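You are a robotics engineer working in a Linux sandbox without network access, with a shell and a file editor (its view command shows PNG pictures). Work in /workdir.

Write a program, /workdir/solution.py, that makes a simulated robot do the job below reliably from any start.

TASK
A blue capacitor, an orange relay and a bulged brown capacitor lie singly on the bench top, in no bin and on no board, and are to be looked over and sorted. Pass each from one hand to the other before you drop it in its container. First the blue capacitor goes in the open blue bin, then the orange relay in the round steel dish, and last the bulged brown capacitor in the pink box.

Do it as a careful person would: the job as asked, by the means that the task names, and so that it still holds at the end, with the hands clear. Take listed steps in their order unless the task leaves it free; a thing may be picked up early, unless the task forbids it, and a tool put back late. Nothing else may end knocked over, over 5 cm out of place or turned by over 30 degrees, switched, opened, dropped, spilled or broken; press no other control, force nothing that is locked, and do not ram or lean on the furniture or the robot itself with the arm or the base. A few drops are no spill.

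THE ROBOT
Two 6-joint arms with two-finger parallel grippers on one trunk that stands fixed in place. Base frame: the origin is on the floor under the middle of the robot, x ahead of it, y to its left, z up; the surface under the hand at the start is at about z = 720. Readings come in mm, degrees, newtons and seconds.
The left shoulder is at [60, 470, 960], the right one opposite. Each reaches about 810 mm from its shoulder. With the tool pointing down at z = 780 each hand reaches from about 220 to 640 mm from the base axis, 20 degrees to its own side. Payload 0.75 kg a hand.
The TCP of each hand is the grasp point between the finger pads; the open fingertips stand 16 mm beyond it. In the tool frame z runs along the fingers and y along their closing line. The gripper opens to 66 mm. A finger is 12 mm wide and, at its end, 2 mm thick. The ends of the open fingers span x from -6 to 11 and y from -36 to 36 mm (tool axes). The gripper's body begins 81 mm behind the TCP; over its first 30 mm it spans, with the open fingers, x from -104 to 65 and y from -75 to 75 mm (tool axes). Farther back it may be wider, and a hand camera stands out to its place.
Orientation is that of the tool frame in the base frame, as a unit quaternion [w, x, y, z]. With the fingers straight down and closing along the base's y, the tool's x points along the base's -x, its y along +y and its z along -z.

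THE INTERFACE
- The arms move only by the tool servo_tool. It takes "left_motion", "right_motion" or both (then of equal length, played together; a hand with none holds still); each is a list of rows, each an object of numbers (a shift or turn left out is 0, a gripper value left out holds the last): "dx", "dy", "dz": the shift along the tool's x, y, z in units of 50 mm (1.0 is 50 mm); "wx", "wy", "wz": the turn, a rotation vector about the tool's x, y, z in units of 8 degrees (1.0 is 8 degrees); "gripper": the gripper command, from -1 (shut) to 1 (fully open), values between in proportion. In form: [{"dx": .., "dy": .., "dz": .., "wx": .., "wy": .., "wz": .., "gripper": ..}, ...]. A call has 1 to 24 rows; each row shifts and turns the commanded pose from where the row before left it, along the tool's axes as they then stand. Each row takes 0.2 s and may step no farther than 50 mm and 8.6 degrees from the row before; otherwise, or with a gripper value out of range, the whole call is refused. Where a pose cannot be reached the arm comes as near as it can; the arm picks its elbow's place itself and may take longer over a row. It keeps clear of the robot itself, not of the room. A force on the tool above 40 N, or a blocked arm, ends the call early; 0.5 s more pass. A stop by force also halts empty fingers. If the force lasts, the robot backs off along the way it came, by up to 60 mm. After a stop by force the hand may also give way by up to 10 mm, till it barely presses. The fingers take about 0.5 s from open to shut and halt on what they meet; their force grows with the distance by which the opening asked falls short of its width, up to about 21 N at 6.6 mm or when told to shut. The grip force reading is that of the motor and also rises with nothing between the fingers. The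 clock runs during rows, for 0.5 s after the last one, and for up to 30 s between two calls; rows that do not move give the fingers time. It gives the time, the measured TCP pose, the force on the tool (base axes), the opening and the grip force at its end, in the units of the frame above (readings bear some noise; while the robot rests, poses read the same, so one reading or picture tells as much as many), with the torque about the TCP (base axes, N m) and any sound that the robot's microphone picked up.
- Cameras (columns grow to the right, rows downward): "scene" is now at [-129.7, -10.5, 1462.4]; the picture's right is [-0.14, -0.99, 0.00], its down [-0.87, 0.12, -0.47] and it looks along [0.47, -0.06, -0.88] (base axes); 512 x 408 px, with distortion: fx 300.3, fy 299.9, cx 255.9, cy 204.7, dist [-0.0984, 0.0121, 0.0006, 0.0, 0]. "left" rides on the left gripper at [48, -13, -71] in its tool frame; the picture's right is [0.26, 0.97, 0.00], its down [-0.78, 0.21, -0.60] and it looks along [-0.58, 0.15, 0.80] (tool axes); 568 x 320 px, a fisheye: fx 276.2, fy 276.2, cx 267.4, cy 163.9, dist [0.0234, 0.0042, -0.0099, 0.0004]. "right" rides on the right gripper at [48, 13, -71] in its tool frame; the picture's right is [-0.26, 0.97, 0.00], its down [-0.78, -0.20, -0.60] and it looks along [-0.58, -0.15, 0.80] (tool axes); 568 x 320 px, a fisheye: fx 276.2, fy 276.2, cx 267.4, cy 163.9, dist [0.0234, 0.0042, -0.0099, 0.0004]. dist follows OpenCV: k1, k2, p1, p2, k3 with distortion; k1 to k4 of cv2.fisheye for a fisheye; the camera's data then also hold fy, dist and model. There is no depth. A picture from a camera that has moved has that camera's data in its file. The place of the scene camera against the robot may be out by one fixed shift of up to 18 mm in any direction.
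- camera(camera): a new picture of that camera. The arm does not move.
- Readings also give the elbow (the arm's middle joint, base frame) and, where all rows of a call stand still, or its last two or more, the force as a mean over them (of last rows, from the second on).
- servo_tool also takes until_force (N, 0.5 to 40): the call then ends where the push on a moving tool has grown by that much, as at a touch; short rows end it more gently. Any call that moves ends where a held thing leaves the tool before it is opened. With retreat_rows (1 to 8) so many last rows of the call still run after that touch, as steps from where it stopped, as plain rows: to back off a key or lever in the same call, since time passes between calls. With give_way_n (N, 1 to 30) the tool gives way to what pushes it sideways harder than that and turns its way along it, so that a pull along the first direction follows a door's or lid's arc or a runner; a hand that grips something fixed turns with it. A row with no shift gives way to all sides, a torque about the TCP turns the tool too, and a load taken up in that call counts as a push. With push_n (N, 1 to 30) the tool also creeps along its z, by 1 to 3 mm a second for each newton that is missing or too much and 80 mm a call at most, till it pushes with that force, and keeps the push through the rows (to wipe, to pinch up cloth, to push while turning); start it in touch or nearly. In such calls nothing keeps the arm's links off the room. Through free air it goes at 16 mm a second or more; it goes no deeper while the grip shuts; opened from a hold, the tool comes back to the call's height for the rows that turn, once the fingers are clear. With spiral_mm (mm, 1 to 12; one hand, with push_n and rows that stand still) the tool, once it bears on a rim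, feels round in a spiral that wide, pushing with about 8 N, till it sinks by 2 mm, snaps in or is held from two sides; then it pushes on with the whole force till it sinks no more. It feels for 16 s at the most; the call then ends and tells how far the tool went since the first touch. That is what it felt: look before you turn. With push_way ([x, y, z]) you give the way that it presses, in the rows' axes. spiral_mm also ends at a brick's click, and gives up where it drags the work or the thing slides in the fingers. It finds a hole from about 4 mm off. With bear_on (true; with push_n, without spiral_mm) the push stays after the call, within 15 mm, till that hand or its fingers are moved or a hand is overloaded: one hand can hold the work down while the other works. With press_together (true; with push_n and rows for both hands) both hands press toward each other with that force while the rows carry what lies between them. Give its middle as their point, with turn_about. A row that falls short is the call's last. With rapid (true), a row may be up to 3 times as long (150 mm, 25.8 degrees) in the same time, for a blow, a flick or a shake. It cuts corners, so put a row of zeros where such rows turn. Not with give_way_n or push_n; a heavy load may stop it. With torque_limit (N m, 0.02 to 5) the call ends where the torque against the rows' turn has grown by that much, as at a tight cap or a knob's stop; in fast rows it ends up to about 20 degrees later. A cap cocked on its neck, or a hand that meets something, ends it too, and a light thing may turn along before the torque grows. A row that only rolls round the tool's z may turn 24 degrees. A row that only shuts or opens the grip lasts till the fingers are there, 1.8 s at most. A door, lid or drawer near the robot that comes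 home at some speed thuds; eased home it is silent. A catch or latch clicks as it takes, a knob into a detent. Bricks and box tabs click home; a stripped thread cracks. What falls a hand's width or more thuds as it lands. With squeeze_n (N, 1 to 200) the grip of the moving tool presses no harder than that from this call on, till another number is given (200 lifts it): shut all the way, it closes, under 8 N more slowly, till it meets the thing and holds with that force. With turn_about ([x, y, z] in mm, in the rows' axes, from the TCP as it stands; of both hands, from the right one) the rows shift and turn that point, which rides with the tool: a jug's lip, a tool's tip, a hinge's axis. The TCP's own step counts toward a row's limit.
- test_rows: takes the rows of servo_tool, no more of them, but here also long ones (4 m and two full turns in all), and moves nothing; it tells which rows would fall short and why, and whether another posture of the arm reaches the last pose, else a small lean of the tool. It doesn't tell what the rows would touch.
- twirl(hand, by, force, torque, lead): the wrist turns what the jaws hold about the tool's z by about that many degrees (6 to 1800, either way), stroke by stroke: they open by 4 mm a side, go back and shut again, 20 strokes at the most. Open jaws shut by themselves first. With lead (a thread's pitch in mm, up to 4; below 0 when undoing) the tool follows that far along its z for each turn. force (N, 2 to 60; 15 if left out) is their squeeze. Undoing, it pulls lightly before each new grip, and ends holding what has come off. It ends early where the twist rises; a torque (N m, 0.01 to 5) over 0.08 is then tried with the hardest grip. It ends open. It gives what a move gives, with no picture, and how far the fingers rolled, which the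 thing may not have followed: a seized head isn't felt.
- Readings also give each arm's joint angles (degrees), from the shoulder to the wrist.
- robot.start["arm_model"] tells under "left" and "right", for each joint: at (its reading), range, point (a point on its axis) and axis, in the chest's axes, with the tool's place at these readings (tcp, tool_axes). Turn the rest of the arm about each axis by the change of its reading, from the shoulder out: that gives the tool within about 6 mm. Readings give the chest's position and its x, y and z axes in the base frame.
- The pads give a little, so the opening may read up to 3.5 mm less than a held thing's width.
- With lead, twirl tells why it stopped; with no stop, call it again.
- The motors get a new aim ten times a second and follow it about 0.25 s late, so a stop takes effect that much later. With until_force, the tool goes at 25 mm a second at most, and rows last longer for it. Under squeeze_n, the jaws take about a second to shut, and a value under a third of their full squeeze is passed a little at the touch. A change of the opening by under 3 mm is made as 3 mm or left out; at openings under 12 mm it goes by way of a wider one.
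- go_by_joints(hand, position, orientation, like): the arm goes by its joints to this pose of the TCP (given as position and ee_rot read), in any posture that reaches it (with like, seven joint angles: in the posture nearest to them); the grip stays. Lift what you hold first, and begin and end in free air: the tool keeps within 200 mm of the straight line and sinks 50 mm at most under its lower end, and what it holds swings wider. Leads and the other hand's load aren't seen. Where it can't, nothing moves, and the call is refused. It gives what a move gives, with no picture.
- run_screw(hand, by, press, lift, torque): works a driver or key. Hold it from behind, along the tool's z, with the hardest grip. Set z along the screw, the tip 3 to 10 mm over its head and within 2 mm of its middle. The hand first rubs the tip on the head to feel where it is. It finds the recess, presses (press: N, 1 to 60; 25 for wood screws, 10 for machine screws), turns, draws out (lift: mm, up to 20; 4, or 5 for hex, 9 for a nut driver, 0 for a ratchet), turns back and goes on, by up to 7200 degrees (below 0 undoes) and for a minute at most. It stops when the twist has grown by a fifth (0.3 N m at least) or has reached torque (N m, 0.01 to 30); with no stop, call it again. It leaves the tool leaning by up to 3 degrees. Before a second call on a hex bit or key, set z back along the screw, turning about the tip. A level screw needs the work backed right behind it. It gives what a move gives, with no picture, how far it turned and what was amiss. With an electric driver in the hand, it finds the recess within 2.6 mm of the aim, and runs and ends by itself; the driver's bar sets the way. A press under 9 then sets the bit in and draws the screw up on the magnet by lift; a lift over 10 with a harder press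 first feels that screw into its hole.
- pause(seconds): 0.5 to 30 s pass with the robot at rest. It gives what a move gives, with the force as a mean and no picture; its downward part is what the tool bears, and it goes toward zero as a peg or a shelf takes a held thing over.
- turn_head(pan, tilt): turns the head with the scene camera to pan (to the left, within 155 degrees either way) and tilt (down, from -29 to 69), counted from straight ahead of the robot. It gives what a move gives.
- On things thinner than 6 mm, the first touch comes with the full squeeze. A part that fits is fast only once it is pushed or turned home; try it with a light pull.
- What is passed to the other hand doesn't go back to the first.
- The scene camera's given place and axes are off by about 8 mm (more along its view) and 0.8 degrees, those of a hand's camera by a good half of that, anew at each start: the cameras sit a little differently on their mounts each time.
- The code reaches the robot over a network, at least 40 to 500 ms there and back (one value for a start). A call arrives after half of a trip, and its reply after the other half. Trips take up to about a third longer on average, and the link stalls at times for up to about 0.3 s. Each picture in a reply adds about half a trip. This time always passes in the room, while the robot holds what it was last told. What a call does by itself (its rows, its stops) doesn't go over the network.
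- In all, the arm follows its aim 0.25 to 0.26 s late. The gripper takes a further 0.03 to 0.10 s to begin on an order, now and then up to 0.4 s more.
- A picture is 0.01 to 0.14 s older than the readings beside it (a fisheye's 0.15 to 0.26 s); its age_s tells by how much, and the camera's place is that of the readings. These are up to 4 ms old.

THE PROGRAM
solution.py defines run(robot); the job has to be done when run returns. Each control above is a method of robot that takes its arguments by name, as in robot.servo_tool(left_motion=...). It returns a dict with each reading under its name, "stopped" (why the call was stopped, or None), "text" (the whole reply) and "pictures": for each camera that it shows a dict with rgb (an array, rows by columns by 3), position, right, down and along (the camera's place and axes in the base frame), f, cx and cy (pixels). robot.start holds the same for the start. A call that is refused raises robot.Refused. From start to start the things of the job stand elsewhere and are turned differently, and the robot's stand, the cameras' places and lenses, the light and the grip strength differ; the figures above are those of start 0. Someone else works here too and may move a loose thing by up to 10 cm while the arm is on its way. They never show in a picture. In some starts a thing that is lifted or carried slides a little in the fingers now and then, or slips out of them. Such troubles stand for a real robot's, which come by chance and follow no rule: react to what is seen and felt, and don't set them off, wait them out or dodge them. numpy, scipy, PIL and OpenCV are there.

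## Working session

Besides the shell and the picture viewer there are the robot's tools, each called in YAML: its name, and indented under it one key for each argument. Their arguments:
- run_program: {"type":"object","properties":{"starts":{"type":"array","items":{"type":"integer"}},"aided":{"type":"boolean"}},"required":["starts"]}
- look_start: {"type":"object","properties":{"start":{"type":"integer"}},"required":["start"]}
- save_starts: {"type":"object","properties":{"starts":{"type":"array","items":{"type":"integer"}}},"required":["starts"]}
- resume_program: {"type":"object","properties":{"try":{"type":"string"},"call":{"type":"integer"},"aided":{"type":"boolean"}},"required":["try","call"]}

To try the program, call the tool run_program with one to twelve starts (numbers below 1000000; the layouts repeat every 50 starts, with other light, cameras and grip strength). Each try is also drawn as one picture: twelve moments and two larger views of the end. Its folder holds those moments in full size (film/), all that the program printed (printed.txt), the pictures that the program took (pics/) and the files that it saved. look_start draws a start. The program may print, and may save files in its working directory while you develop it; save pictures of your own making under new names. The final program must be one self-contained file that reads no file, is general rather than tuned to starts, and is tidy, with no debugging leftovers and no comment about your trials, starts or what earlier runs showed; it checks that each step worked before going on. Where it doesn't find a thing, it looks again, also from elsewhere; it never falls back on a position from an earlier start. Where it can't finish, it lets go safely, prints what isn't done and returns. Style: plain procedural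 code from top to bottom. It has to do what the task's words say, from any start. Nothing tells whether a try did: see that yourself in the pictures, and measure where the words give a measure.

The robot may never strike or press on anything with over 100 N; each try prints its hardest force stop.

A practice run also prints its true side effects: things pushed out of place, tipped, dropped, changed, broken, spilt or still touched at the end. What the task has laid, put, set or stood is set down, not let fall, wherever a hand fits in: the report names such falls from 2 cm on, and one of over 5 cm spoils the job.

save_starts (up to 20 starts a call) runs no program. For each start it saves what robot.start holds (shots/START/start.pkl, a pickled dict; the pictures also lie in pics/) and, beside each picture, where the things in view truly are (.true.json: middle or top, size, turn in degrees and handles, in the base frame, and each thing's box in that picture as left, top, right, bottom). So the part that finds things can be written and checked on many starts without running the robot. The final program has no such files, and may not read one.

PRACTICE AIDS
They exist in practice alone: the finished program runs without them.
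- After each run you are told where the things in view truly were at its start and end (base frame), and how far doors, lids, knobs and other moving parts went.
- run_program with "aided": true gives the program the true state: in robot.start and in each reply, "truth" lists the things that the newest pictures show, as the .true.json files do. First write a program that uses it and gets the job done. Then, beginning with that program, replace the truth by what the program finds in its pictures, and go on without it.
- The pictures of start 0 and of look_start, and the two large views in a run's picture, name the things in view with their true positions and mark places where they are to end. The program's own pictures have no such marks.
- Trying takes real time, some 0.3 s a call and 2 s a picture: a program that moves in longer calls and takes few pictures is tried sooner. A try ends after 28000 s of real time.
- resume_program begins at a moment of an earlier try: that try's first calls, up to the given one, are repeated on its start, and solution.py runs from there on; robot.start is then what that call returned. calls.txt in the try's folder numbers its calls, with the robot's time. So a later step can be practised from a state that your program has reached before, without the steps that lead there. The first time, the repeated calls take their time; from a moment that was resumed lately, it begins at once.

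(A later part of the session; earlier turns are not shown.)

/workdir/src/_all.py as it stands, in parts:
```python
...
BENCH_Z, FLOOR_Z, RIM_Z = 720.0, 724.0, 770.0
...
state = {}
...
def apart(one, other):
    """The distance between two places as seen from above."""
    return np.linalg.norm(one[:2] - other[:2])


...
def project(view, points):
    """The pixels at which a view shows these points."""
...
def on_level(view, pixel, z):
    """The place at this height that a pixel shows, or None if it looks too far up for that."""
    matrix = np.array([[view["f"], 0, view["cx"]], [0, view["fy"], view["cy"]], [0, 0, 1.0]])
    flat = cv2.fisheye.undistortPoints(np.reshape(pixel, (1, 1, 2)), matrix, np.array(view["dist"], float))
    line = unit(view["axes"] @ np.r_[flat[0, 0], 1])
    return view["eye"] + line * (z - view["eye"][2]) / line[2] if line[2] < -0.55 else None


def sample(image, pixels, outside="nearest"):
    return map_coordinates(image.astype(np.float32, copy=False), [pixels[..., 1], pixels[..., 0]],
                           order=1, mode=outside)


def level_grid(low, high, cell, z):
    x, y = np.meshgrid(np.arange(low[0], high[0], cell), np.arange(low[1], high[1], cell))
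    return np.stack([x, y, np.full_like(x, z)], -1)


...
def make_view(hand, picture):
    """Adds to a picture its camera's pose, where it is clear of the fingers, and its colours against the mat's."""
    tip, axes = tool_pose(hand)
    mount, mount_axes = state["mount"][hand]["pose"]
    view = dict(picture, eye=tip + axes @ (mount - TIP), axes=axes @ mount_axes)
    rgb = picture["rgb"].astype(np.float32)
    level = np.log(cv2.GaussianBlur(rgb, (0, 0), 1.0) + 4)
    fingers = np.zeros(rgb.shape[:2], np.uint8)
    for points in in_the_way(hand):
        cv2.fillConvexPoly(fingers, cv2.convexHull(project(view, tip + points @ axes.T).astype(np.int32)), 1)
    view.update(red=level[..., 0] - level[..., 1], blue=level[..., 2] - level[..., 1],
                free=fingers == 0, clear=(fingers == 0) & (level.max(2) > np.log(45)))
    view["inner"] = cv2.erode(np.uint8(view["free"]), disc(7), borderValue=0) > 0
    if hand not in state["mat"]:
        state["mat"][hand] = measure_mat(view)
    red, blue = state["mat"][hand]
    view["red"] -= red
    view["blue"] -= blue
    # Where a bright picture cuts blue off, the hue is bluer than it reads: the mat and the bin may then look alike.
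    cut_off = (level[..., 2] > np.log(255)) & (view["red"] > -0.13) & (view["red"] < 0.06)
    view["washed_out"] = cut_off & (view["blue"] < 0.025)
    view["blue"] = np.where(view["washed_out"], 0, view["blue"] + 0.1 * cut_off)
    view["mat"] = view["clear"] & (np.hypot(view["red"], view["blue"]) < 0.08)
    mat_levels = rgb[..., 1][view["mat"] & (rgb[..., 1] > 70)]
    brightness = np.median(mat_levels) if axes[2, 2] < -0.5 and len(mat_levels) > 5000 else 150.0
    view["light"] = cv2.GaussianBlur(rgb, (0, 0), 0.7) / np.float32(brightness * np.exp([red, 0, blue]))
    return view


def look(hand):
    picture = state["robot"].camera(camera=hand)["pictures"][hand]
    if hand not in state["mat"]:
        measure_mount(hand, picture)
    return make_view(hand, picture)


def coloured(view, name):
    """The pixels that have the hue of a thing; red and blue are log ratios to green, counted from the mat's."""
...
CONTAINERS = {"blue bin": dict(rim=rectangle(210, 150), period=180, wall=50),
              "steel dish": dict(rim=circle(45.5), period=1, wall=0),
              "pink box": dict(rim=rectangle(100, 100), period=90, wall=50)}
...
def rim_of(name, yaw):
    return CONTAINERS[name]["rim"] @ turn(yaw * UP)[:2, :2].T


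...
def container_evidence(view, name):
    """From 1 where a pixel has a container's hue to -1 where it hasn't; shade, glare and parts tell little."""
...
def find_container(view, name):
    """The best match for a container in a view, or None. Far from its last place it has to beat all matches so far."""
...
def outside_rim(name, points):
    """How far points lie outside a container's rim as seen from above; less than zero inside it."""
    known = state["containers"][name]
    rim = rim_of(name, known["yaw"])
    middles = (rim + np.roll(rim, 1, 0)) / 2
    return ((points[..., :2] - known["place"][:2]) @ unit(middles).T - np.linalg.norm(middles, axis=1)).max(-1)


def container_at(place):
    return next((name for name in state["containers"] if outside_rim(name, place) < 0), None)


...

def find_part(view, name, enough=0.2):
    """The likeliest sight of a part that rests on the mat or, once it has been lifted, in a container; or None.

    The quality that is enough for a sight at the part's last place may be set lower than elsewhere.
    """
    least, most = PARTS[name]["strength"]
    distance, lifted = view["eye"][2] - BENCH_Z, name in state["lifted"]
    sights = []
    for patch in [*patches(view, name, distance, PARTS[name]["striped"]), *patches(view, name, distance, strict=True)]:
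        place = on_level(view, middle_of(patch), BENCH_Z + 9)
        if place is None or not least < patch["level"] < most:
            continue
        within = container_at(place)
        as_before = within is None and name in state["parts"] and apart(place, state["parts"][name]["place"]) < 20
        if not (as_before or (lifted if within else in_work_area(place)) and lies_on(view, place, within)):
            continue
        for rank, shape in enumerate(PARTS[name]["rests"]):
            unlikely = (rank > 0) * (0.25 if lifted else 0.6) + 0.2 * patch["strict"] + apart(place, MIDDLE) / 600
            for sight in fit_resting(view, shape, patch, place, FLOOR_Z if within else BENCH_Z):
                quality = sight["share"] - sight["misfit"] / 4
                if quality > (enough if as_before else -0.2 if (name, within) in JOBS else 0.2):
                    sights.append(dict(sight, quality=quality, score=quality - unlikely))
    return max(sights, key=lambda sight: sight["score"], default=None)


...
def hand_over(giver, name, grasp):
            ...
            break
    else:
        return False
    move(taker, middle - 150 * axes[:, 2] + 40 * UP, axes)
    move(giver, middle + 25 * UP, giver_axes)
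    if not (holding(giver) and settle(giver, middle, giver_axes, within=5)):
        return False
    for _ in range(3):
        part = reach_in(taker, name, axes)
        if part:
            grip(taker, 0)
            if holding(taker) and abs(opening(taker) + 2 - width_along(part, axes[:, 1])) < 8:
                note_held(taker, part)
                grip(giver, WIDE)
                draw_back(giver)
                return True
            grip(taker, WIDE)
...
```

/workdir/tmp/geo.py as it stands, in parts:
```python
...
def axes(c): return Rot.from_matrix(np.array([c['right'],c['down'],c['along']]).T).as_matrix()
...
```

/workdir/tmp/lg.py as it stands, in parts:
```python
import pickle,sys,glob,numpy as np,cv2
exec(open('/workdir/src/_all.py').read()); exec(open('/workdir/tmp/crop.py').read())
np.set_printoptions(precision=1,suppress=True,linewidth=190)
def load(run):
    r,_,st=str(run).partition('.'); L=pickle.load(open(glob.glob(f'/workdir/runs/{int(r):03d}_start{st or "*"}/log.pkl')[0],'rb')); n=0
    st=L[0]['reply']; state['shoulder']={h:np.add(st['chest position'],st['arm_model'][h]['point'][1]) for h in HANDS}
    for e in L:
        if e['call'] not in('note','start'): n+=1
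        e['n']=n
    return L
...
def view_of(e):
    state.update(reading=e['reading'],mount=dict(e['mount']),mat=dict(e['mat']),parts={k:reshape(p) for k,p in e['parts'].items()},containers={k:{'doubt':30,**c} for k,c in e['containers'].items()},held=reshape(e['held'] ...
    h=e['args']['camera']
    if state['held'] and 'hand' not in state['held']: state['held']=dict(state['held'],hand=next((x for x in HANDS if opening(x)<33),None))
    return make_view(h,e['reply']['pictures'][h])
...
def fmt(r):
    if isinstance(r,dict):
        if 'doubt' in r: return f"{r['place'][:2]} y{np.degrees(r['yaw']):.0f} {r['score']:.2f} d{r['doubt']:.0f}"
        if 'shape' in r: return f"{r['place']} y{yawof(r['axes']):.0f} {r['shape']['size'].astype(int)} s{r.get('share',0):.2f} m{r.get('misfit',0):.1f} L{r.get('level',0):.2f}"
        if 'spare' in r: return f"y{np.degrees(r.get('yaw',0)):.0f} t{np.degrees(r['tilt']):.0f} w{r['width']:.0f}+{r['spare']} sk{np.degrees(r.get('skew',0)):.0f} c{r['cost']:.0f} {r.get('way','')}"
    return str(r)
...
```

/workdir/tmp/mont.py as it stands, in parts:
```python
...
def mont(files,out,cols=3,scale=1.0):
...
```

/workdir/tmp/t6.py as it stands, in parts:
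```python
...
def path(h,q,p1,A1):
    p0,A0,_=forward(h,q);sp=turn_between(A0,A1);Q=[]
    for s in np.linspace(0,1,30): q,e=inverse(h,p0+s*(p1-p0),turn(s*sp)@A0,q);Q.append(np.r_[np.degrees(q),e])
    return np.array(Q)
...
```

```bash
cd /workdir && cat tmp/o1.txt; echo; cat tmp/o2.txt
```

```text
('blue bin', 'locate') {'ok': 20, 'off': 1, 'miss': 14}
('blue bin', 'put_in') {'ok': 6, 'off': 0, 'miss': 12}
('blue capacitor', '') {'ok': 32, 'off': 0, 'miss': 2}
('brown capacitor', '') {'ok': 83, 'off': 0, 'miss': 0}
('orange relay', '') {'ok': 69, 'off': 0, 'miss': 3}
('pink box', 'locate') {'ok': 2, 'off': 0, 'miss': 1}
('steel dish', 'locate') {'ok': 11, 'off': 3, 'miss': 5}
('steel dish', 'put_in') {'ok': 2, 'off': 0, 'miss': 0}
[('19.28', 47, 'blue bin', 43), ('19.28', 53, 'steel dish', 64), ('28.118', 18, 'steel dish', 315), ('28.120', 18, 'steel dish', 404)]

('blue bin', 'locate') {'ok': 35, 'off': 0, 'miss': 0}
('blue bin', 'put_in') {'ok': 18, 'off': 0, 'miss': 0}
('blue capacitor', '') {'ok': 34, 'off': 0, 'miss': 0}
('brown capacitor', '') {'ok': 83, 'off': 0, 'miss': 0}
('orange relay', '') {'ok': 72, 'off': 0, 'miss': 0}
('pink box', 'locate') {'ok': 3, 'off': 0, 'miss': 0}
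('steel dish', 'locate') {'ok': 17, 'off': 0, 'miss': 2}
('steel dish', 'put_in') {'ok': 2, 'off': 0, 'miss': 0}
[]
```

```bash
cd /workdir && cat > tmp/w1.py <<'E'
exec(open('/workdir/tmp/lg.py').read().split("if __name__")[0])
sys.path.insert(0,'/workdir/tmp'); from mont import mont
L=load('28.117'); ims=[]
for e in L:
    if e['call']=='camera' and e['n'] in (6,8,18,20,22,24,50,52):
        v=view_of(e); state['best_match']=dict.fromkeys(CONTAINERS,0.2)
        s=find_container(v,'blue bin'); print(e['n'],fmt(s), v['washed_out'].mean())
        ev=container_evidence(v,'blue bin'); im=v['rgb'].copy()
        ims.append(im.copy())
        im[ev>0.5]=im[ev>0.5]//2+np.array([0,120,0],np.uint8); im[ev<-0.2]=im[ev<-0.2]//2+np.array([120,0,0],np.uint8)
        if s:
            r=rim_of('blue bin',s['yaw']); cv2.polylines(im,[project(v,s['place']+np.c_[r,0*r[:,0]]).astype(np.int32)],True,(255,255,0),1)
        ims.append(im)
mont(ims,'/workdir/tmp/b.png',4,0.7)
E
python tmp/w1.py
```

```text
6 [298.  134.2] y93 0.73 d22 0.09915823063380282
8 None 0.40727882922535213
18 [300. 134.] y93 0.58 d17 0.16333076584507042
20 [294.  127.7] y93 0.64 d25 0.19348591549295774
22 [296.  134.3] y90 0.38 d40 0.23575594190140844
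24 [300.  127.8] y90 0.65 d28 0.20659661091549295
50 None 0.33067231514084505
52 [294.  132.8] y90 0.30 d44 0.2669949383802817
```

View /workdir/tmp/b.png

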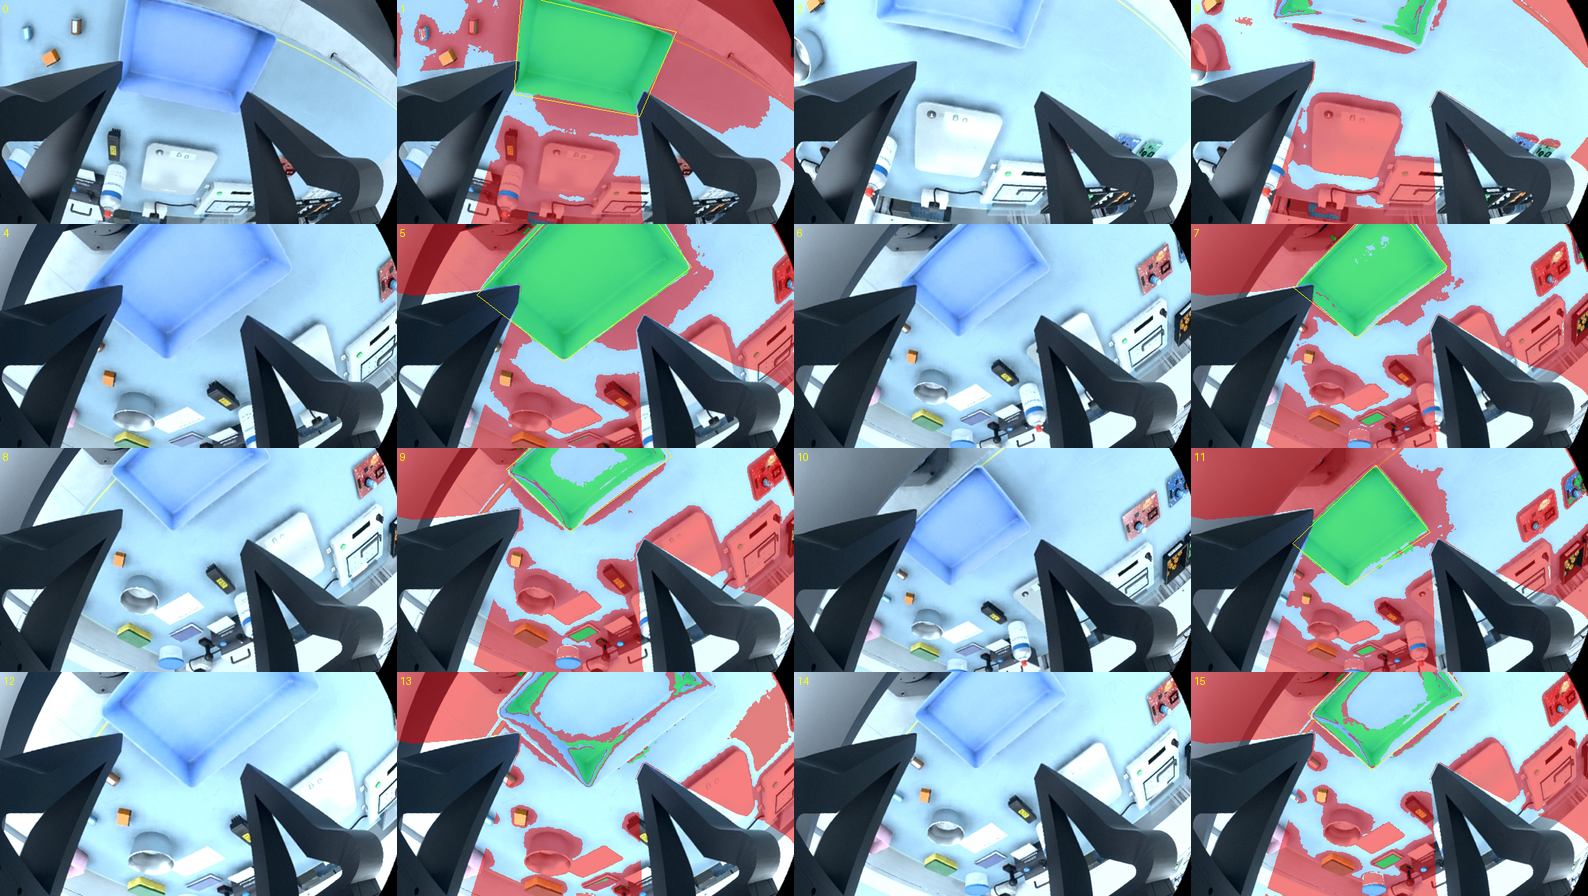

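```bash
cd /workdir && cat > tmp/w2.py <<'E'
exec(open('/workdir/tmp/lg.py').read().split("if __name__")[0])
np.set_printoptions(precision=2)
def stats(v,known):
    state['containers']['blue bin']=known
    g=level_grid(known['place'][:2]-170,known['place'][:2]+170,4,RIM_Z); o=outside_rim('blue bin',g); px=project(v,g)
    ok=sample(v['clear'],px,'constant')>0.99
    out=[]
    for m in (ok&(o<-20), ok&(o>25)&(o<60)):
        if m.sum()<20: out.append(None); continue
        rgb=np.array([sample(v['rgb'][...,k],px[m]) for k in range(3)]).T
        out.append((np.percentile(rgb,[20,50,80],axis=0).astype(int).tolist(), np.percentile(sample(v['red'],px[m]),[20,50,80]), np.percentile(sample(v['light'][...,1],px[m]),[20,50,80])))
    return out
L=load('28.117')
for e in L:
    if e['call']=='camera' and e['n'] in (6,8,18,20,22,24,50,52):
        v=view_of(e); print(e['n']); 
        for o in stats(v,dict(place=np.array([298,132,770.]),yaw=np.radians(91))): print('    ',o)
for run in ['22.57','25.72','27.103','19.28','28.113','28.119','22.50']:
    L=load(run)
    for i,e in enumerate(L):
        if e['call']=='camera' and e['stack'][-1:]==['locate']:
            k=[x for x in L[i+1:i+8] if x['call']=='note' and x['name']=='find_container' and x['args'][0]=='blue bin' and x['result']]
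            if k:
                v=view_of(e); print(run,e['n'],e['args']['camera'])
                for o in stats(v,k[0]['result']): print('    ',o)
                break
E
python tmp/w2.py
```

```text
6
     ([[114, 166, 253], [135, 184, 254], [147, 193, 255]], array([-0.11, -0.05, -0.01]), array([0.81, 0.9 , 0.94]))
     ([[154, 200, 232], [164, 213, 246], [173, 221, 252]], array([-0.  ,  0.  ,  0.11]), array([0.97, 1.04, 1.08]))
8
     ([[143, 202, 253], [167, 221, 254], [173, 225, 255]], array([-0.07, -0.01,  0.  ]), array([0.85, 0.93, 0.95]))
     ([[181, 235, 254], [185, 240, 254], [203, 254, 255]], array([0.  , 0.  , 0.04]), array([0.99, 1.01, 1.07]))
18
     ([[118, 174, 253], [138, 191, 254], [153, 204, 255]], array([-0.11, -0.05, -0.02]), array([0.79, 0.87, 0.93]))
     ([[165, 215, 251], [172, 224, 254], [179, 231, 255]], array([-0.  ,  0.  ,  0.01]), array([0.98, 1.03, 1.06]))
20
     ([[133, 188, 253], [148, 200, 254], [158, 208, 255]], array([-0.08, -0.04, -0.01]), array([0.84, 0.9 , 0.94]))
     ([[165, 214, 251], [176, 228, 254], [182, 236, 255]], array([-0.  ,  0.  ,  0.06]), array([0.96, 1.02, 1.06]))
22
     ([[140, 195, 254], [156, 208, 254], [164, 215, 255]], array([-0.07, -0.03, -0.01]), array([0.88, 0.94, 0.97]))
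     ([[171, 223, 253], [180, 234, 254], [187, 242, 255]], array([-0.  ,  0.  ,  0.01]), array([1.  , 1.05, 1.09]))
24
     ([[131, 186, 254], [146, 197, 254], [153, 203, 255]], array([-0.08, -0.03, -0.02]), array([0.83, 0.88, 0.91]))
     ([[158, 203, 228], [170, 219, 253], [179, 231, 254]], array([-0.  ,  0.  ,  0.01]), array([0.91, 0.98, 1.04]))
50
     ([[131, 194, 253], [158, 218, 254], [176, 232, 255]], array([-0.12, -0.05, -0.01]), array([0.83, 0.93, 0.99]))
     ([[189, 246, 254], [196, 254, 254], [209, 254, 255]], array([0.  , 0.01, 0.11]), array([1.05, 1.08, 1.08]))
52
     ([[142, 200, 253], [160, 214, 254], [170, 223, 255]], array([-0.08, -0.03, -0.01]), array([0.88, 0.94, 0.98]))
     ([[175, 226, 253], [186, 242, 254], [193, 250, 255]], array([-0.  ,  0.  ,  0.09]), array([1.  , 1.06, 1.1 ]))
22.57 47 left
     ([[122, 162, 238], [143, 180, 253], [156, 189, 254]], array([-0.11, -0.06, -0.03]), array([0.85, 0.95, 0.99]))
     ([[130, 153, 159], [150, 175, 190], [161, 186, 206]], array([-0.01, -0.  ,  0.1 ]), array([0.8 , 0.92, 0.98]))
25.72 18 left
     ([[116, 161, 253], [138, 178, 254], [149, 187, 255]], array([-0.1 , -0.03,  0.  ]), array([0.86, 0.96, 1.  ]))
     ([[124, 157, 183], [149, 186, 219], [160, 199, 235]], array([-0.01,  0.  ,  0.02]), array([0.84, 1.  , 1.07]))
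27.103 18 left
     ([[117, 161, 240], [137, 179, 254], [155, 194, 255]], array([-0.12, -0.08, -0.03]), array([0.79, 0.88, 0.95]))
     ([[156, 178, 192], [171, 205, 222], [180, 213, 232]], array([-0.  ,  0.01,  0.02]), array([0.87, 1.  , 1.04]))
19.28 47 left
     ([[117, 163, 251], [137, 177, 254], [150, 186, 255]], array([-0.08, -0.02,  0.02]), array([0.86, 0.93, 0.97]))
     ([[113, 146, 172], [148, 188, 219], [166, 207, 241]], array([-0.02,  0.  ,  0.01]), array([0.76, 0.99, 1.09]))
28.113 18 left
     ([[98, 136, 211], [121, 159, 236], [137, 173, 247]], array([-0.15, -0.1 , -0.06]), array([0.8 , 0.94, 1.03]))
     ([[97, 118, 131], [144, 168, 182], [188, 193, 201]], array([-0.02, -0.  ,  0.13]), array([0.7 , 1.  , 1.14]))
28.119 18 left
     ([[102, 147, 237], [122, 168, 254], [138, 182, 255]], array([-0.13, -0.1 , -0.06]), array([0.8 , 0.92, 1.  ]))
     ([[87, 113, 138], [131, 164, 193], [154, 191, 226]], array([-0.04, -0.  ,  0.01]), array([0.62, 0.9 , 1.05]))
22.50 42 left
     ([[109, 150, 229], [128, 164, 238], [138, 171, 241]], array([-0.11, -0.05, -0.02]), array([0.79, 0.86, 0.9 ]))
     ([[153, 181, 196], [159, 191, 213], [166, 197, 219]], array([0.  , 0.01, 0.11]), array([0.95, 1.  , 1.03]))
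```

```bash
cd /workdir && cp src/_all.py tmp/all_burnt1.py && cat > tmp/mk.py <<'E'
import sys
s=open('/workdir/tmp/all_burnt1.py').read()
a,b,c=sys.argv[2:5]
old=s[s.index("    # Where a bright picture cuts"):s.index("    return view\n\n\ndef look")]
new=f'''    cut_off = (level[..., 2] > np.log(255)) & (view["red"] > -0.13) & (view["red"] < 0.06)
    washed = cut_off & (view["blue"] < 0.025)
    view["blue"] = np.where(washed, 0, view["blue"] + 0.1 * cut_off)
    view["mat"] = view["clear"] & (np.hypot(view["red"], view["blue"]) < 0.08)
    mat_levels = rgb[..., 1][view["mat"] & (rgb[..., 1] > 70)]
    brightness = np.median(mat_levels) if axes[2, 2] < -0.5 and len(mat_levels) > 5000 else 150.0
    view["light"] = cv2.GaussianBlur(rgb, (0, 0), 0.7) / np.float32(brightness * np.exp([red, 0, blue]))
    tone = view["red"] + {a} * (view["light"][..., 1] - 1)
    view["blue"] = np.where(washed & (tone < {b}), 0.25, view["blue"])
    view["washed_out"] = washed & (tone >= {b}) & (tone < {c})
'''
open(sys.argv[1],'w').write(s.replace(old,new))
E
python tmp/mk.py tmp/v1.py 0.33 -0.015 -0.015; python tmp/mk.py tmp/v2.py 0.2 -0.015 -0.003
(timeout 280 python tmp/gain.py /workdir/tmp/v1.py 250 > tmp/o1.txt 2>&1 & timeout 280 python tmp/gain.py /workdir/tmp/v2.py 250 > tmp/o2.txt 2>&1; wait); cat tmp/o1.txt tmp/o2.txt
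(timeout 280 python tmp/gain.py /workdir/tmp/v1.py 265 > tmp/o1.txt 2>&1 & timeout 280 python tmp/gain.py /workdir/tmp/v2.py 265 > tmp/o2.txt 2>&1; wait); cat tmp/o1.txt tmp/o2.txt
```

```text
('blue bin', 'locate') {'ok': 23, 'off': 4, 'miss': 8}
('blue bin', 'put_in') {'ok': 12, 'off': 0, 'miss': 6}
('blue capacitor', '') {'ok': 31, 'off': 0, 'miss': 3}
('brown capacitor', '') {'ok': 83, 'off': 0, 'miss': 0}
('orange relay', '') {'ok': 69, 'off': 0, 'miss': 3}
('pink box', 'locate') {'ok': 2, 'off': 0, 'miss': 1}
('steel dish', 'locate') {'ok': 11, 'off': 3, 'miss': 5}
('steel dish', 'put_in') {'ok': 2, 'off': 0, 'miss': 0}
[('19.28', 47, 'blue bin', 47), ('19.28', 53, 'steel dish', 64), ('28.115', 58, 'blue bin', 49), ('28.118', 18, 'blue bin', 16), ('28.118', 18, 'steel dish', 315), ('28.120', 18, 'steel dish', 404), ('28.121', 52, 'blue bin', 17)]
('blue bin', 'locate') {'ok': 24, 'off': 5, 'miss': 6}
('blue bin', 'put_in') {'ok': 11, 'off': 0, 'miss': 7}
('blue capacitor', '') {'ok': 31, 'off': 0, 'miss': 3}
('brown capacitor', '') {'ok': 83, 'off': 0, 'miss': 0}
('orange relay', '') {'ok': 69, 'off': 0, 'miss': 3}
('pink box', 'locate') {'ok': 2, 'off': 0, 'miss': 1}
('steel dish', 'locate') {'ok': 11, 'off': 3, 'miss': 5}
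('steel dish', 'put_in') {'ok': 2, 'off': 0, 'miss': 0}
[('19.28', 47, 'blue bin', 47), ('19.28', 53, 'steel dish', 64), ('28.113', 59, 'blue bin', 18), ('28.115', 58, 'blue bin', 44), ('28.118', 18, 'blue bin', 16), ('28.118', 18, 'steel dish', 315), ('28.120', 18, 'steel dish', 404), ('28.121', 52, 'blue bin', 20)]
('blue bin', 'locate') {'ok': 16, 'off': 3, 'miss': 16}
('blue bin', 'put_in') {'ok': 5, 'off': 1, 'miss': 12}
('blue capacitor', '') {'ok': 26, 'off': 0, 'miss': 8}
('brown capacitor', '') {'ok': 81, 'off': 0, 'miss': 2}
('orange relay', '') {'ok': 64, 'off': 0, 'miss': 8}
('pink box', 'locate') {'ok': 2, 'off': 0, 'miss': 1}
('steel dish', 'locate') {'ok': 12, 'off': 2, 'miss': 5}
('steel dish', 'put_in') {'ok': 2, 'off': 0, 'miss': 0}
[('28.117', 24, 'blue bin', 15), ('19.28', 53, 'steel dish', 66), ('28.118', 18, 'steel dish', 313), ('28.118', 51, 'blue bin', 28), ('28.121', 18, 'blue bin', 21), ('28.121', 52, 'blue bin', 18)]
('blue bin', 'locate') {'ok': 17, 'off': 3, 'miss': 15}
('blue bin', 'put_in') {'ok': 6, 'off': 1, 'miss': 11}
('blue capacitor', '') {'ok': 26, 'off': 0, 'miss': 8}
('brown capacitor', '') {'ok': 81, 'off': 0, 'miss': 2}
('orange relay', '') {'ok': 64, 'off': 0, 'miss': 8}
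('pink box', 'locate') {'ok': 2, 'off': 0, 'miss': 1}
('steel dish', 'locate') {'ok': 12, 'off': 2, 'miss': 5}
('steel dish', 'put_in') {'ok': 2, 'off': 0, 'miss': 0}
[('28.117', 24, 'blue bin', 15), ('19.28', 53, 'steel dish', 66), ('28.114', 18, 'blue bin', 13), ('28.118', 18, 'steel dish', 313), ('28.118', 51, 'blue bin', 29), ('28.121', 52, 'blue bin', 18)]
```

```bash
cd /workdir && cat > tmp/gain2.py <<'E'
import sys
src=open('/workdir/tmp/lg.py').read().split("if __name__")[0].replace('/workdir/src/_all.py',sys.argv[1]); exec(src)
sys.path.insert(0,'/workdir/tmp'); from mont import mont
runs=['28.117','22.57','25.72','27.103','19.28','28.113','28.119','22.50','28.111','28.112','28.114','28.115','28.116','28.118','28.120','28.121']
G=float(sys.argv[2]); ims=[]
for run in runs:
    L=load(run); cams=[(i,e) for i,e in enumerate(L) if e['call']=='camera' and e['args']['camera']=='left' and e['mat'].get('left') is not None and e['stack'][-1:]!=['reach_in']]
    e=cams[1][1]; v=view_of(e); b=np.exp(e['mat']['left'][1])
    near=[np.median(view_of(c)['rgb'][...,1][view_of(c)['mat']]) for _,c in cams if c['stack'][-1:]==['locate']][:1]
    gain=G/(near[0]*b); print(run,'level',round(near[0]*b),'b',round(b,2))
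    for i,e in cams:
        if e['stack'][-1:] not in(['locate'],['put_in']): continue
        k=[]
        for x in L[i+1:]:
            if x['call']!='note': break
            if x['name']=='find_container' and x['result'] and x['args'][0]=='blue bin': k.append(x)
        if not k: continue
        p=e['reply']['pictures']['left']; e2=dict(e,reply=dict(e['reply'],pictures={'left':dict(p,rgb=np.clip(p['rgb']*max(gain,1),0,255).astype(np.uint8))}))
        v=view_of(e2); state['best_match']=dict.fromkeys(CONTAINERS,0.2)
        s=find_container(v,'blue bin')
        if s is None or apart(s['place'],k[0]['result']['place'])>12:
            ev=container_evidence(v,'blue bin'); im=v['rgb'].copy(); cv2.putText(im,f"{run} {e['n']}",(20,18),0,.6,(255,0,0),2); ims.append(im); im=v['rgb'].copy()
            im[ev>0.5]=im[ev>0.5]//2+np.array([0,120,0],np.uint8); im[ev<-0.2]=im[ev<-0.2]//2+np.array([120,0,0],np.uint8); ims.append(im)
mont(ims[:24],'/workdir/tmp/b.png',4,0.7)
E
python tmp/gain2.py /workdir/tmp/v1.py 250
```

```text
28.117 level 255 b 1.16
22.57 level 233 b 1.1
25.72 level 221 b 1.19
27.103 level 224 b 1.09
19.28 level 221 b 1.16
28.113 level 188 b 1.12
28.119 level 214 b 1.18
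22.50 level 215 b 1.12
28.111 level 173 b 1.02
28.112 level 175 b 1.07
28.114 level 179 b 1.1
28.115 level 142 b 1.06
28.116 level 132 b 1.04
28.118 level 177 b 1.1
28.120 level 156 b 1.09
28.121 level 207 b 1.11
```

View /workdir/tmp/b.png

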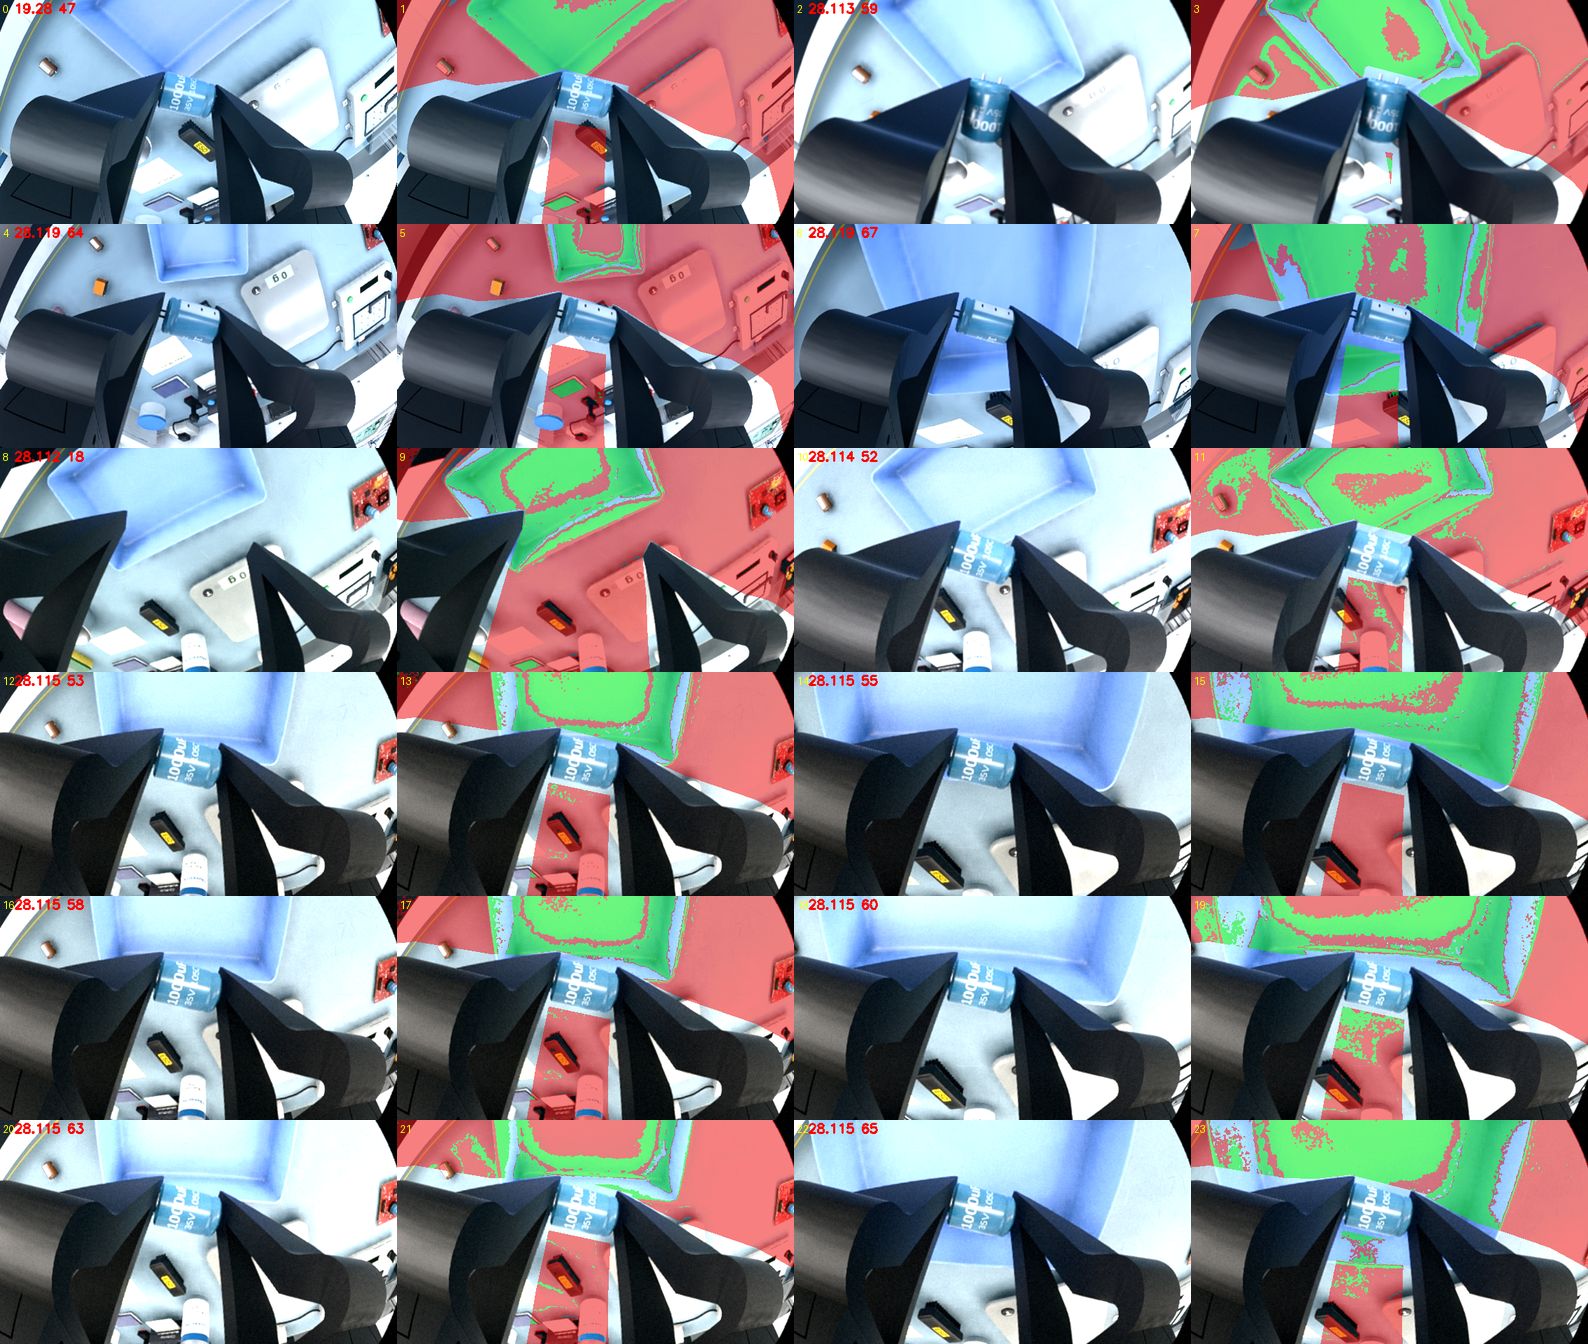

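```bash
cd /workdir && cat > tmp/mk.py <<'E'
import sys
s=open('/workdir/tmp/all_burnt1.py').read()
a,b,c=sys.argv[2:5]
old=s[s.index("    # Where a bright picture cuts"):s.index("    return view\n\n\ndef look")]
new=f'''    cut_off = (level[..., 2] > np.log(255)) & (view["red"] > {c}) & (view["red"] < 0.06)
    view["blue"][cut_off] = view["blue"][cut_off].clip(0)
    view["mat"] = view["clear"] & (np.hypot(view["red"], view["blue"]) < 0.08)
    mat_levels = rgb[..., 1][view["mat"] & (rgb[..., 1] > 70)]
    brightness = np.median(mat_levels) if axes[2, 2] < -0.5 and len(mat_levels) > 5000 else 150.0
    view["light"] = cv2.GaussianBlur(rgb, (0, 0), 0.7) / np.float32(brightness * np.exp([red, 0, blue]))
    tone = view["red"] + {a} * (view["light"][..., 1] - 1)
    view["blue"][cut_off & ((view["blue"] > 0.025) | (tone < {b}))] = 0.3
    view["washed_out"] = cut_off & False
'''
open(sys.argv[1],'w').write(s.replace(old,new))
E
python tmp/mk.py tmp/v1.py 0.2 -0.02 -0.25; python tmp/mk.py tmp/v2.py 0.0 -0.02 -0.25
(timeout 280 python tmp/gain.py /workdir/tmp/v1.py 250 > tmp/o1.txt 2>&1 & timeout 280 python tmp/gain.py /workdir/tmp/v2.py 250 > tmp/o2.txt 2>&1; wait); cat tmp/o1.txt tmp/o2.txt
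(timeout 280 python tmp/gain.py /workdir/tmp/v1.py 265 > tmp/o1.txt 2>&1 & timeout 280 python tmp/gain.py /workdir/tmp/v2.py 265 > tmp/o2.txt 2>&1; wait); cat tmp/o1.txt tmp/o2.txt
```

```text
('blue bin', 'locate') {'ok': 30, 'off': 2, 'miss': 3}
('blue bin', 'put_in') {'ok': 16, 'off': 0, 'miss': 2}
('blue capacitor', '') {'ok': 23, 'off': 0, 'miss': 11}
('brown capacitor', '') {'ok': 83, 'off': 0, 'miss': 0}
('orange relay', '') {'ok': 69, 'off': 0, 'miss': 3}
('pink box', 'locate') {'ok': 2, 'off': 0, 'miss': 1}
('steel dish', 'locate') {'ok': 12, 'off': 3, 'miss': 4}
('steel dish', 'put_in') {'ok': 2, 'off': 0, 'miss': 0}
[('19.28', 47, 'blue bin', 47), ('19.28', 53, 'steel dish', 64), ('28.115', 58, 'blue bin', 49), ('28.118', 18, 'steel dish', 315), ('28.120', 18, 'steel dish', 404)]
('blue bin', 'locate') {'ok': 31, 'off': 2, 'miss': 2}
('blue bin', 'put_in') {'ok': 16, 'off': 0, 'miss': 2}
('blue capacitor', '') {'ok': 23, 'off': 0, 'miss': 11}
('brown capacitor', '') {'ok': 83, 'off': 0, 'miss': 0}
('orange relay', '') {'ok': 69, 'off': 0, 'miss': 3}
('pink box', 'locate') {'ok': 2, 'off': 0, 'miss': 1}
('steel dish', 'locate') {'ok': 12, 'off': 3, 'miss': 4}
('steel dish', 'put_in') {'ok': 2, 'off': 0, 'miss': 0}
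[('19.28', 47, 'blue bin', 47), ('19.28', 53, 'steel dish', 64), ('28.115', 58, 'blue bin', 48), ('28.118', 18, 'steel dish', 315), ('28.120', 18, 'steel dish', 404)]
('blue bin', 'locate') {'ok': 24, 'off': 2, 'miss': 9}
('blue bin', 'put_in') {'ok': 13, 'off': 0, 'miss': 5}
('blue capacitor', '') {'ok': 19, 'off': 1, 'miss': 14}
('brown capacitor', '') {'ok': 81, 'off': 0, 'miss': 2}
('orange relay', '') {'ok': 64, 'off': 0, 'miss': 8}
('pink box', 'locate') {'ok': 2, 'off': 0, 'miss': 1}
('steel dish', 'locate') {'ok': 12, 'off': 2, 'miss': 5}
('steel dish', 'put_in') {'ok': 2, 'off': 0, 'miss': 0}
[('28.117', 20, 'blue bin', 13), ('19.28', 53, 'steel dish', 66), ('28.113', 69, 'blue capacitor', 7), ('28.115', 58, 'blue bin', 52), ('28.118', 18, 'steel dish', 313)]
('blue bin', 'locate') {'ok': 24, 'off': 1, 'miss': 10}
('blue bin', 'put_in') {'ok': 15, 'off': 0, 'miss': 3}
('blue capacitor', '') {'ok': 19, 'off': 1, 'miss': 14}
('brown capacitor', '') {'ok': 81, 'off': 0, 'miss': 2}
('orange relay', '') {'ok': 64, 'off': 0, 'miss': 8}
('pink box', 'locate') {'ok': 2, 'off': 0, 'miss': 1}
('steel dish', 'locate') {'ok': 12, 'off': 2, 'miss': 5}
('steel dish', 'put_in') {'ok': 2, 'off': 0, 'miss': 0}
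[('19.28', 53, 'steel dish', 66), ('28.113', 69, 'blue capacitor', 6), ('28.115', 58, 'blue bin', 54), ('28.118', 18, 'steel dish', 313)]
```

```bash
cd /workdir && cat > tmp/gain3.py <<'E'
import sys
src=open('/workdir/tmp/lg.py').read().split("if __name__")[0].replace('/workdir/src/_all.py',sys.argv[1]); exec(src)
sys.path.insert(0,'/workdir/tmp'); from mont import mont
runs=['28.117','22.57','25.72','27.103','19.28','28.113','28.119','22.50','28.111','28.112','28.114','28.115','28.116','28.118','28.120','28.121']
G=float(sys.argv[2]); ims=[]; name='blue capacitor'
for run in runs:
    L=load(run); cams=[(i,e) for i,e in enumerate(L) if e['call']=='camera' and e['args']['camera']=='left' and e['mat'].get('left') is not None and e['stack'][-1:]!=['reach_in']]
    e=cams[1][1]; v=view_of(e); b=np.exp(e['mat']['left'][1])
    near=[np.median(view_of(c)['rgb'][...,1][view_of(c)['mat']]) for _,c in cams if c['stack'][-1:]==['locate']][:1]
    gain=G/(near[0]*b)
    for i,e in cams:
        k=[]
        for x in L[i+1:]:
            if x['call']!='note': break
            if x['name']=='find_part' and x['result'] and x['args'][0]==name: k.append(x)
        if not k: continue
        p=e['reply']['pictures']['left']; e2=dict(e,reply=dict(e['reply'],pictures={'left':dict(p,rgb=np.clip(p['rgb']*max(gain,1),0,255).astype(np.uint8))}))
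        v=view_of(e2); s=find_part(v,name)
        if s is None:
            print(run,e['n'],e['stack'][-1:],k[0]['result']['place'],container_at(k[0]['result']['place']))
            x,y=project(v,k[0]['result']['place']).astype(int); x=np.clip(x,50,518); y=np.clip(y,50,270)
            im=v['rgb'].copy(); i2=im.copy(); i2[coloured(v,name)]=(255,0,0); i2[coloured(v,'blue bin')]=(0,200,0)
            for q in(im,i2): ims.append(cv2.resize(q[y-50:y+50,x-50:x+50],None,fx=2,fy=2))
mont(ims[:24],'/workdir/tmp/b.png',8,1.0)
E
python tmp/gain3.py /workdir/tmp/v2.py 250
```

```text
28.117 52 ['locate'] [ 311.7 -175.8  729. ] None
25.72 8 [] [ 366.3 -132.5  729. ] None
25.72 79 ['search'] [367.8 146.6 733. ] blue bin
27.103 87 ['search'] [342.8 180.1 733. ] blue bin
19.28 62 ['search'] [297.5 155.  733. ] blue bin
28.119 76 ['search'] [288.3 156.9 733. ] blue bin
28.111 61 ['search'] [313.3 256.3 733. ] blue bin
28.114 62 ['search'] [381.3 204.5 733. ] blue bin
28.115 72 ['search'] [307.6 241.4 733. ] blue bin
28.116 59 ['search'] [352.3 176.4 733. ] blue bin
28.118 60 ['search'] [333.9 222.7 733. ] blue bin
```

View /workdir/tmp/b.png

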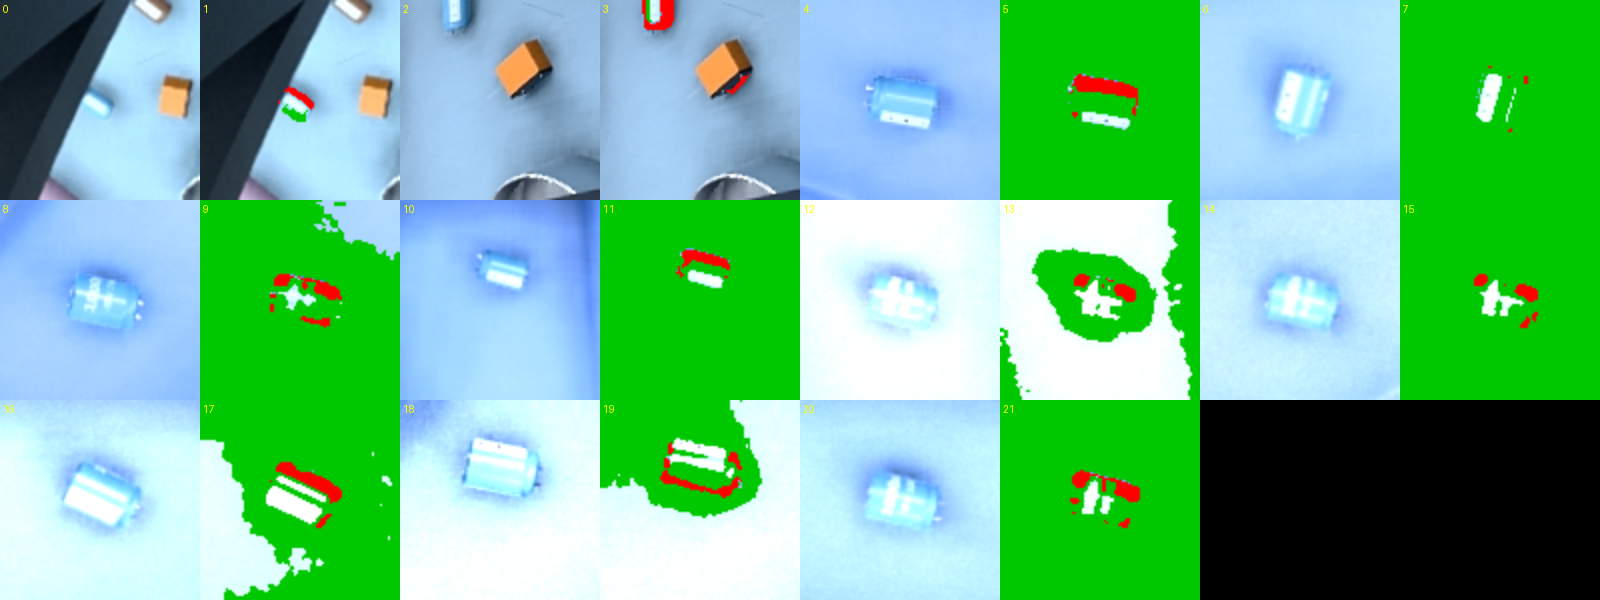

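```bash
cd /workdir && python tmp/mk.py tmp/v1.py 0.0 -0.02 -0.13; python tmp/mk.py tmp/v2.py 0.0 -0.015 -0.16
(timeout 280 python tmp/gain.py /workdir/tmp/v1.py 250 > tmp/o1.txt 2>&1 & timeout 280 python tmp/gain.py /workdir/tmp/v2.py 250 > tmp/o2.txt 2>&1; wait); cat tmp/o1.txt tmp/o2.txt
(timeout 280 python tmp/gain.py /workdir/tmp/v1.py 100 > tmp/o1.txt 2>&1 & timeout 280 python tmp/gain.py /workdir/tmp/v2.py 100 > tmp/o2.txt 2>&1; wait); cat tmp/o1.txt tmp/o2.txt
```

```text
('blue bin', 'locate') {'ok': 30, 'off': 2, 'miss': 3}
('blue bin', 'put_in') {'ok': 15, 'off': 0, 'miss': 3}
('blue capacitor', '') {'ok': 31, 'off': 0, 'miss': 3}
('brown capacitor', '') {'ok': 83, 'off': 0, 'miss': 0}
('orange relay', '') {'ok': 69, 'off': 0, 'miss': 3}
('pink box', 'locate') {'ok': 2, 'off': 0, 'miss': 1}
('steel dish', 'locate') {'ok': 12, 'off': 3, 'miss': 4}
('steel dish', 'put_in') {'ok': 2, 'off': 0, 'miss': 0}
[('19.28', 47, 'blue bin', 47), ('19.28', 53, 'steel dish', 64), ('28.115', 58, 'blue bin', 48), ('28.118', 18, 'steel dish', 315), ('28.120', 18, 'steel dish', 404)]
('blue bin', 'locate') {'ok': 30, 'off': 2, 'miss': 3}
('blue bin', 'put_in') {'ok': 16, 'off': 0, 'miss': 2}
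('blue capacitor', '') {'ok': 30, 'off': 0, 'miss': 4}
('brown capacitor', '') {'ok': 83, 'off': 0, 'miss': 0}
('orange relay', '') {'ok': 69, 'off': 0, 'miss': 3}
('pink box', 'locate') {'ok': 2, 'off': 0, 'miss': 1}
('steel dish', 'locate') {'ok': 12, 'off': 3, 'miss': 4}
('steel dish', 'put_in') {'ok': 2, 'off': 0, 'miss': 0}
[('19.28', 47, 'blue bin', 47), ('19.28', 53, 'steel dish', 64), ('28.115', 58, 'blue bin', 48), ('28.118', 18, 'steel dish', 315), ('28.120', 18, 'steel dish', 404)]
('blue bin', 'locate') {'ok': 34, 'off': 0, 'miss': 1}
('blue bin', 'put_in') {'ok': 18, 'off': 0, 'miss': 0}
('blue capacitor', '') {'ok': 33, 'off': 0, 'miss': 1}
('brown capacitor', '') {'ok': 83, 'off': 0, 'miss': 0}
('orange relay', '') {'ok': 72, 'off': 0, 'miss': 0}
('pink box', 'locate') {'ok': 3, 'off': 0, 'miss': 0}
('steel dish', 'locate') {'ok': 17, 'off': 0, 'miss': 2}
('steel dish', 'put_in') {'ok': 2, 'off': 0, 'miss': 0}
[]
('blue bin', 'locate') {'ok': 35, 'off': 0, 'miss': 0}
('blue bin', 'put_in') {'ok': 18, 'off': 0, 'miss': 0}
('blue capacitor', '') {'ok': 33, 'off': 0, 'miss': 1}
('brown capacitor', '') {'ok': 83, 'off': 0, 'miss': 0}
('orange relay', '') {'ok': 72, 'off': 0, 'miss': 0}
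('pink box', 'locate') {'ok': 3, 'off': 0, 'miss': 0}
('steel dish', 'locate') {'ok': 17, 'off': 0, 'miss': 2}
('steel dish', 'put_in') {'ok': 2, 'off': 0, 'miss': 0}
[]
```

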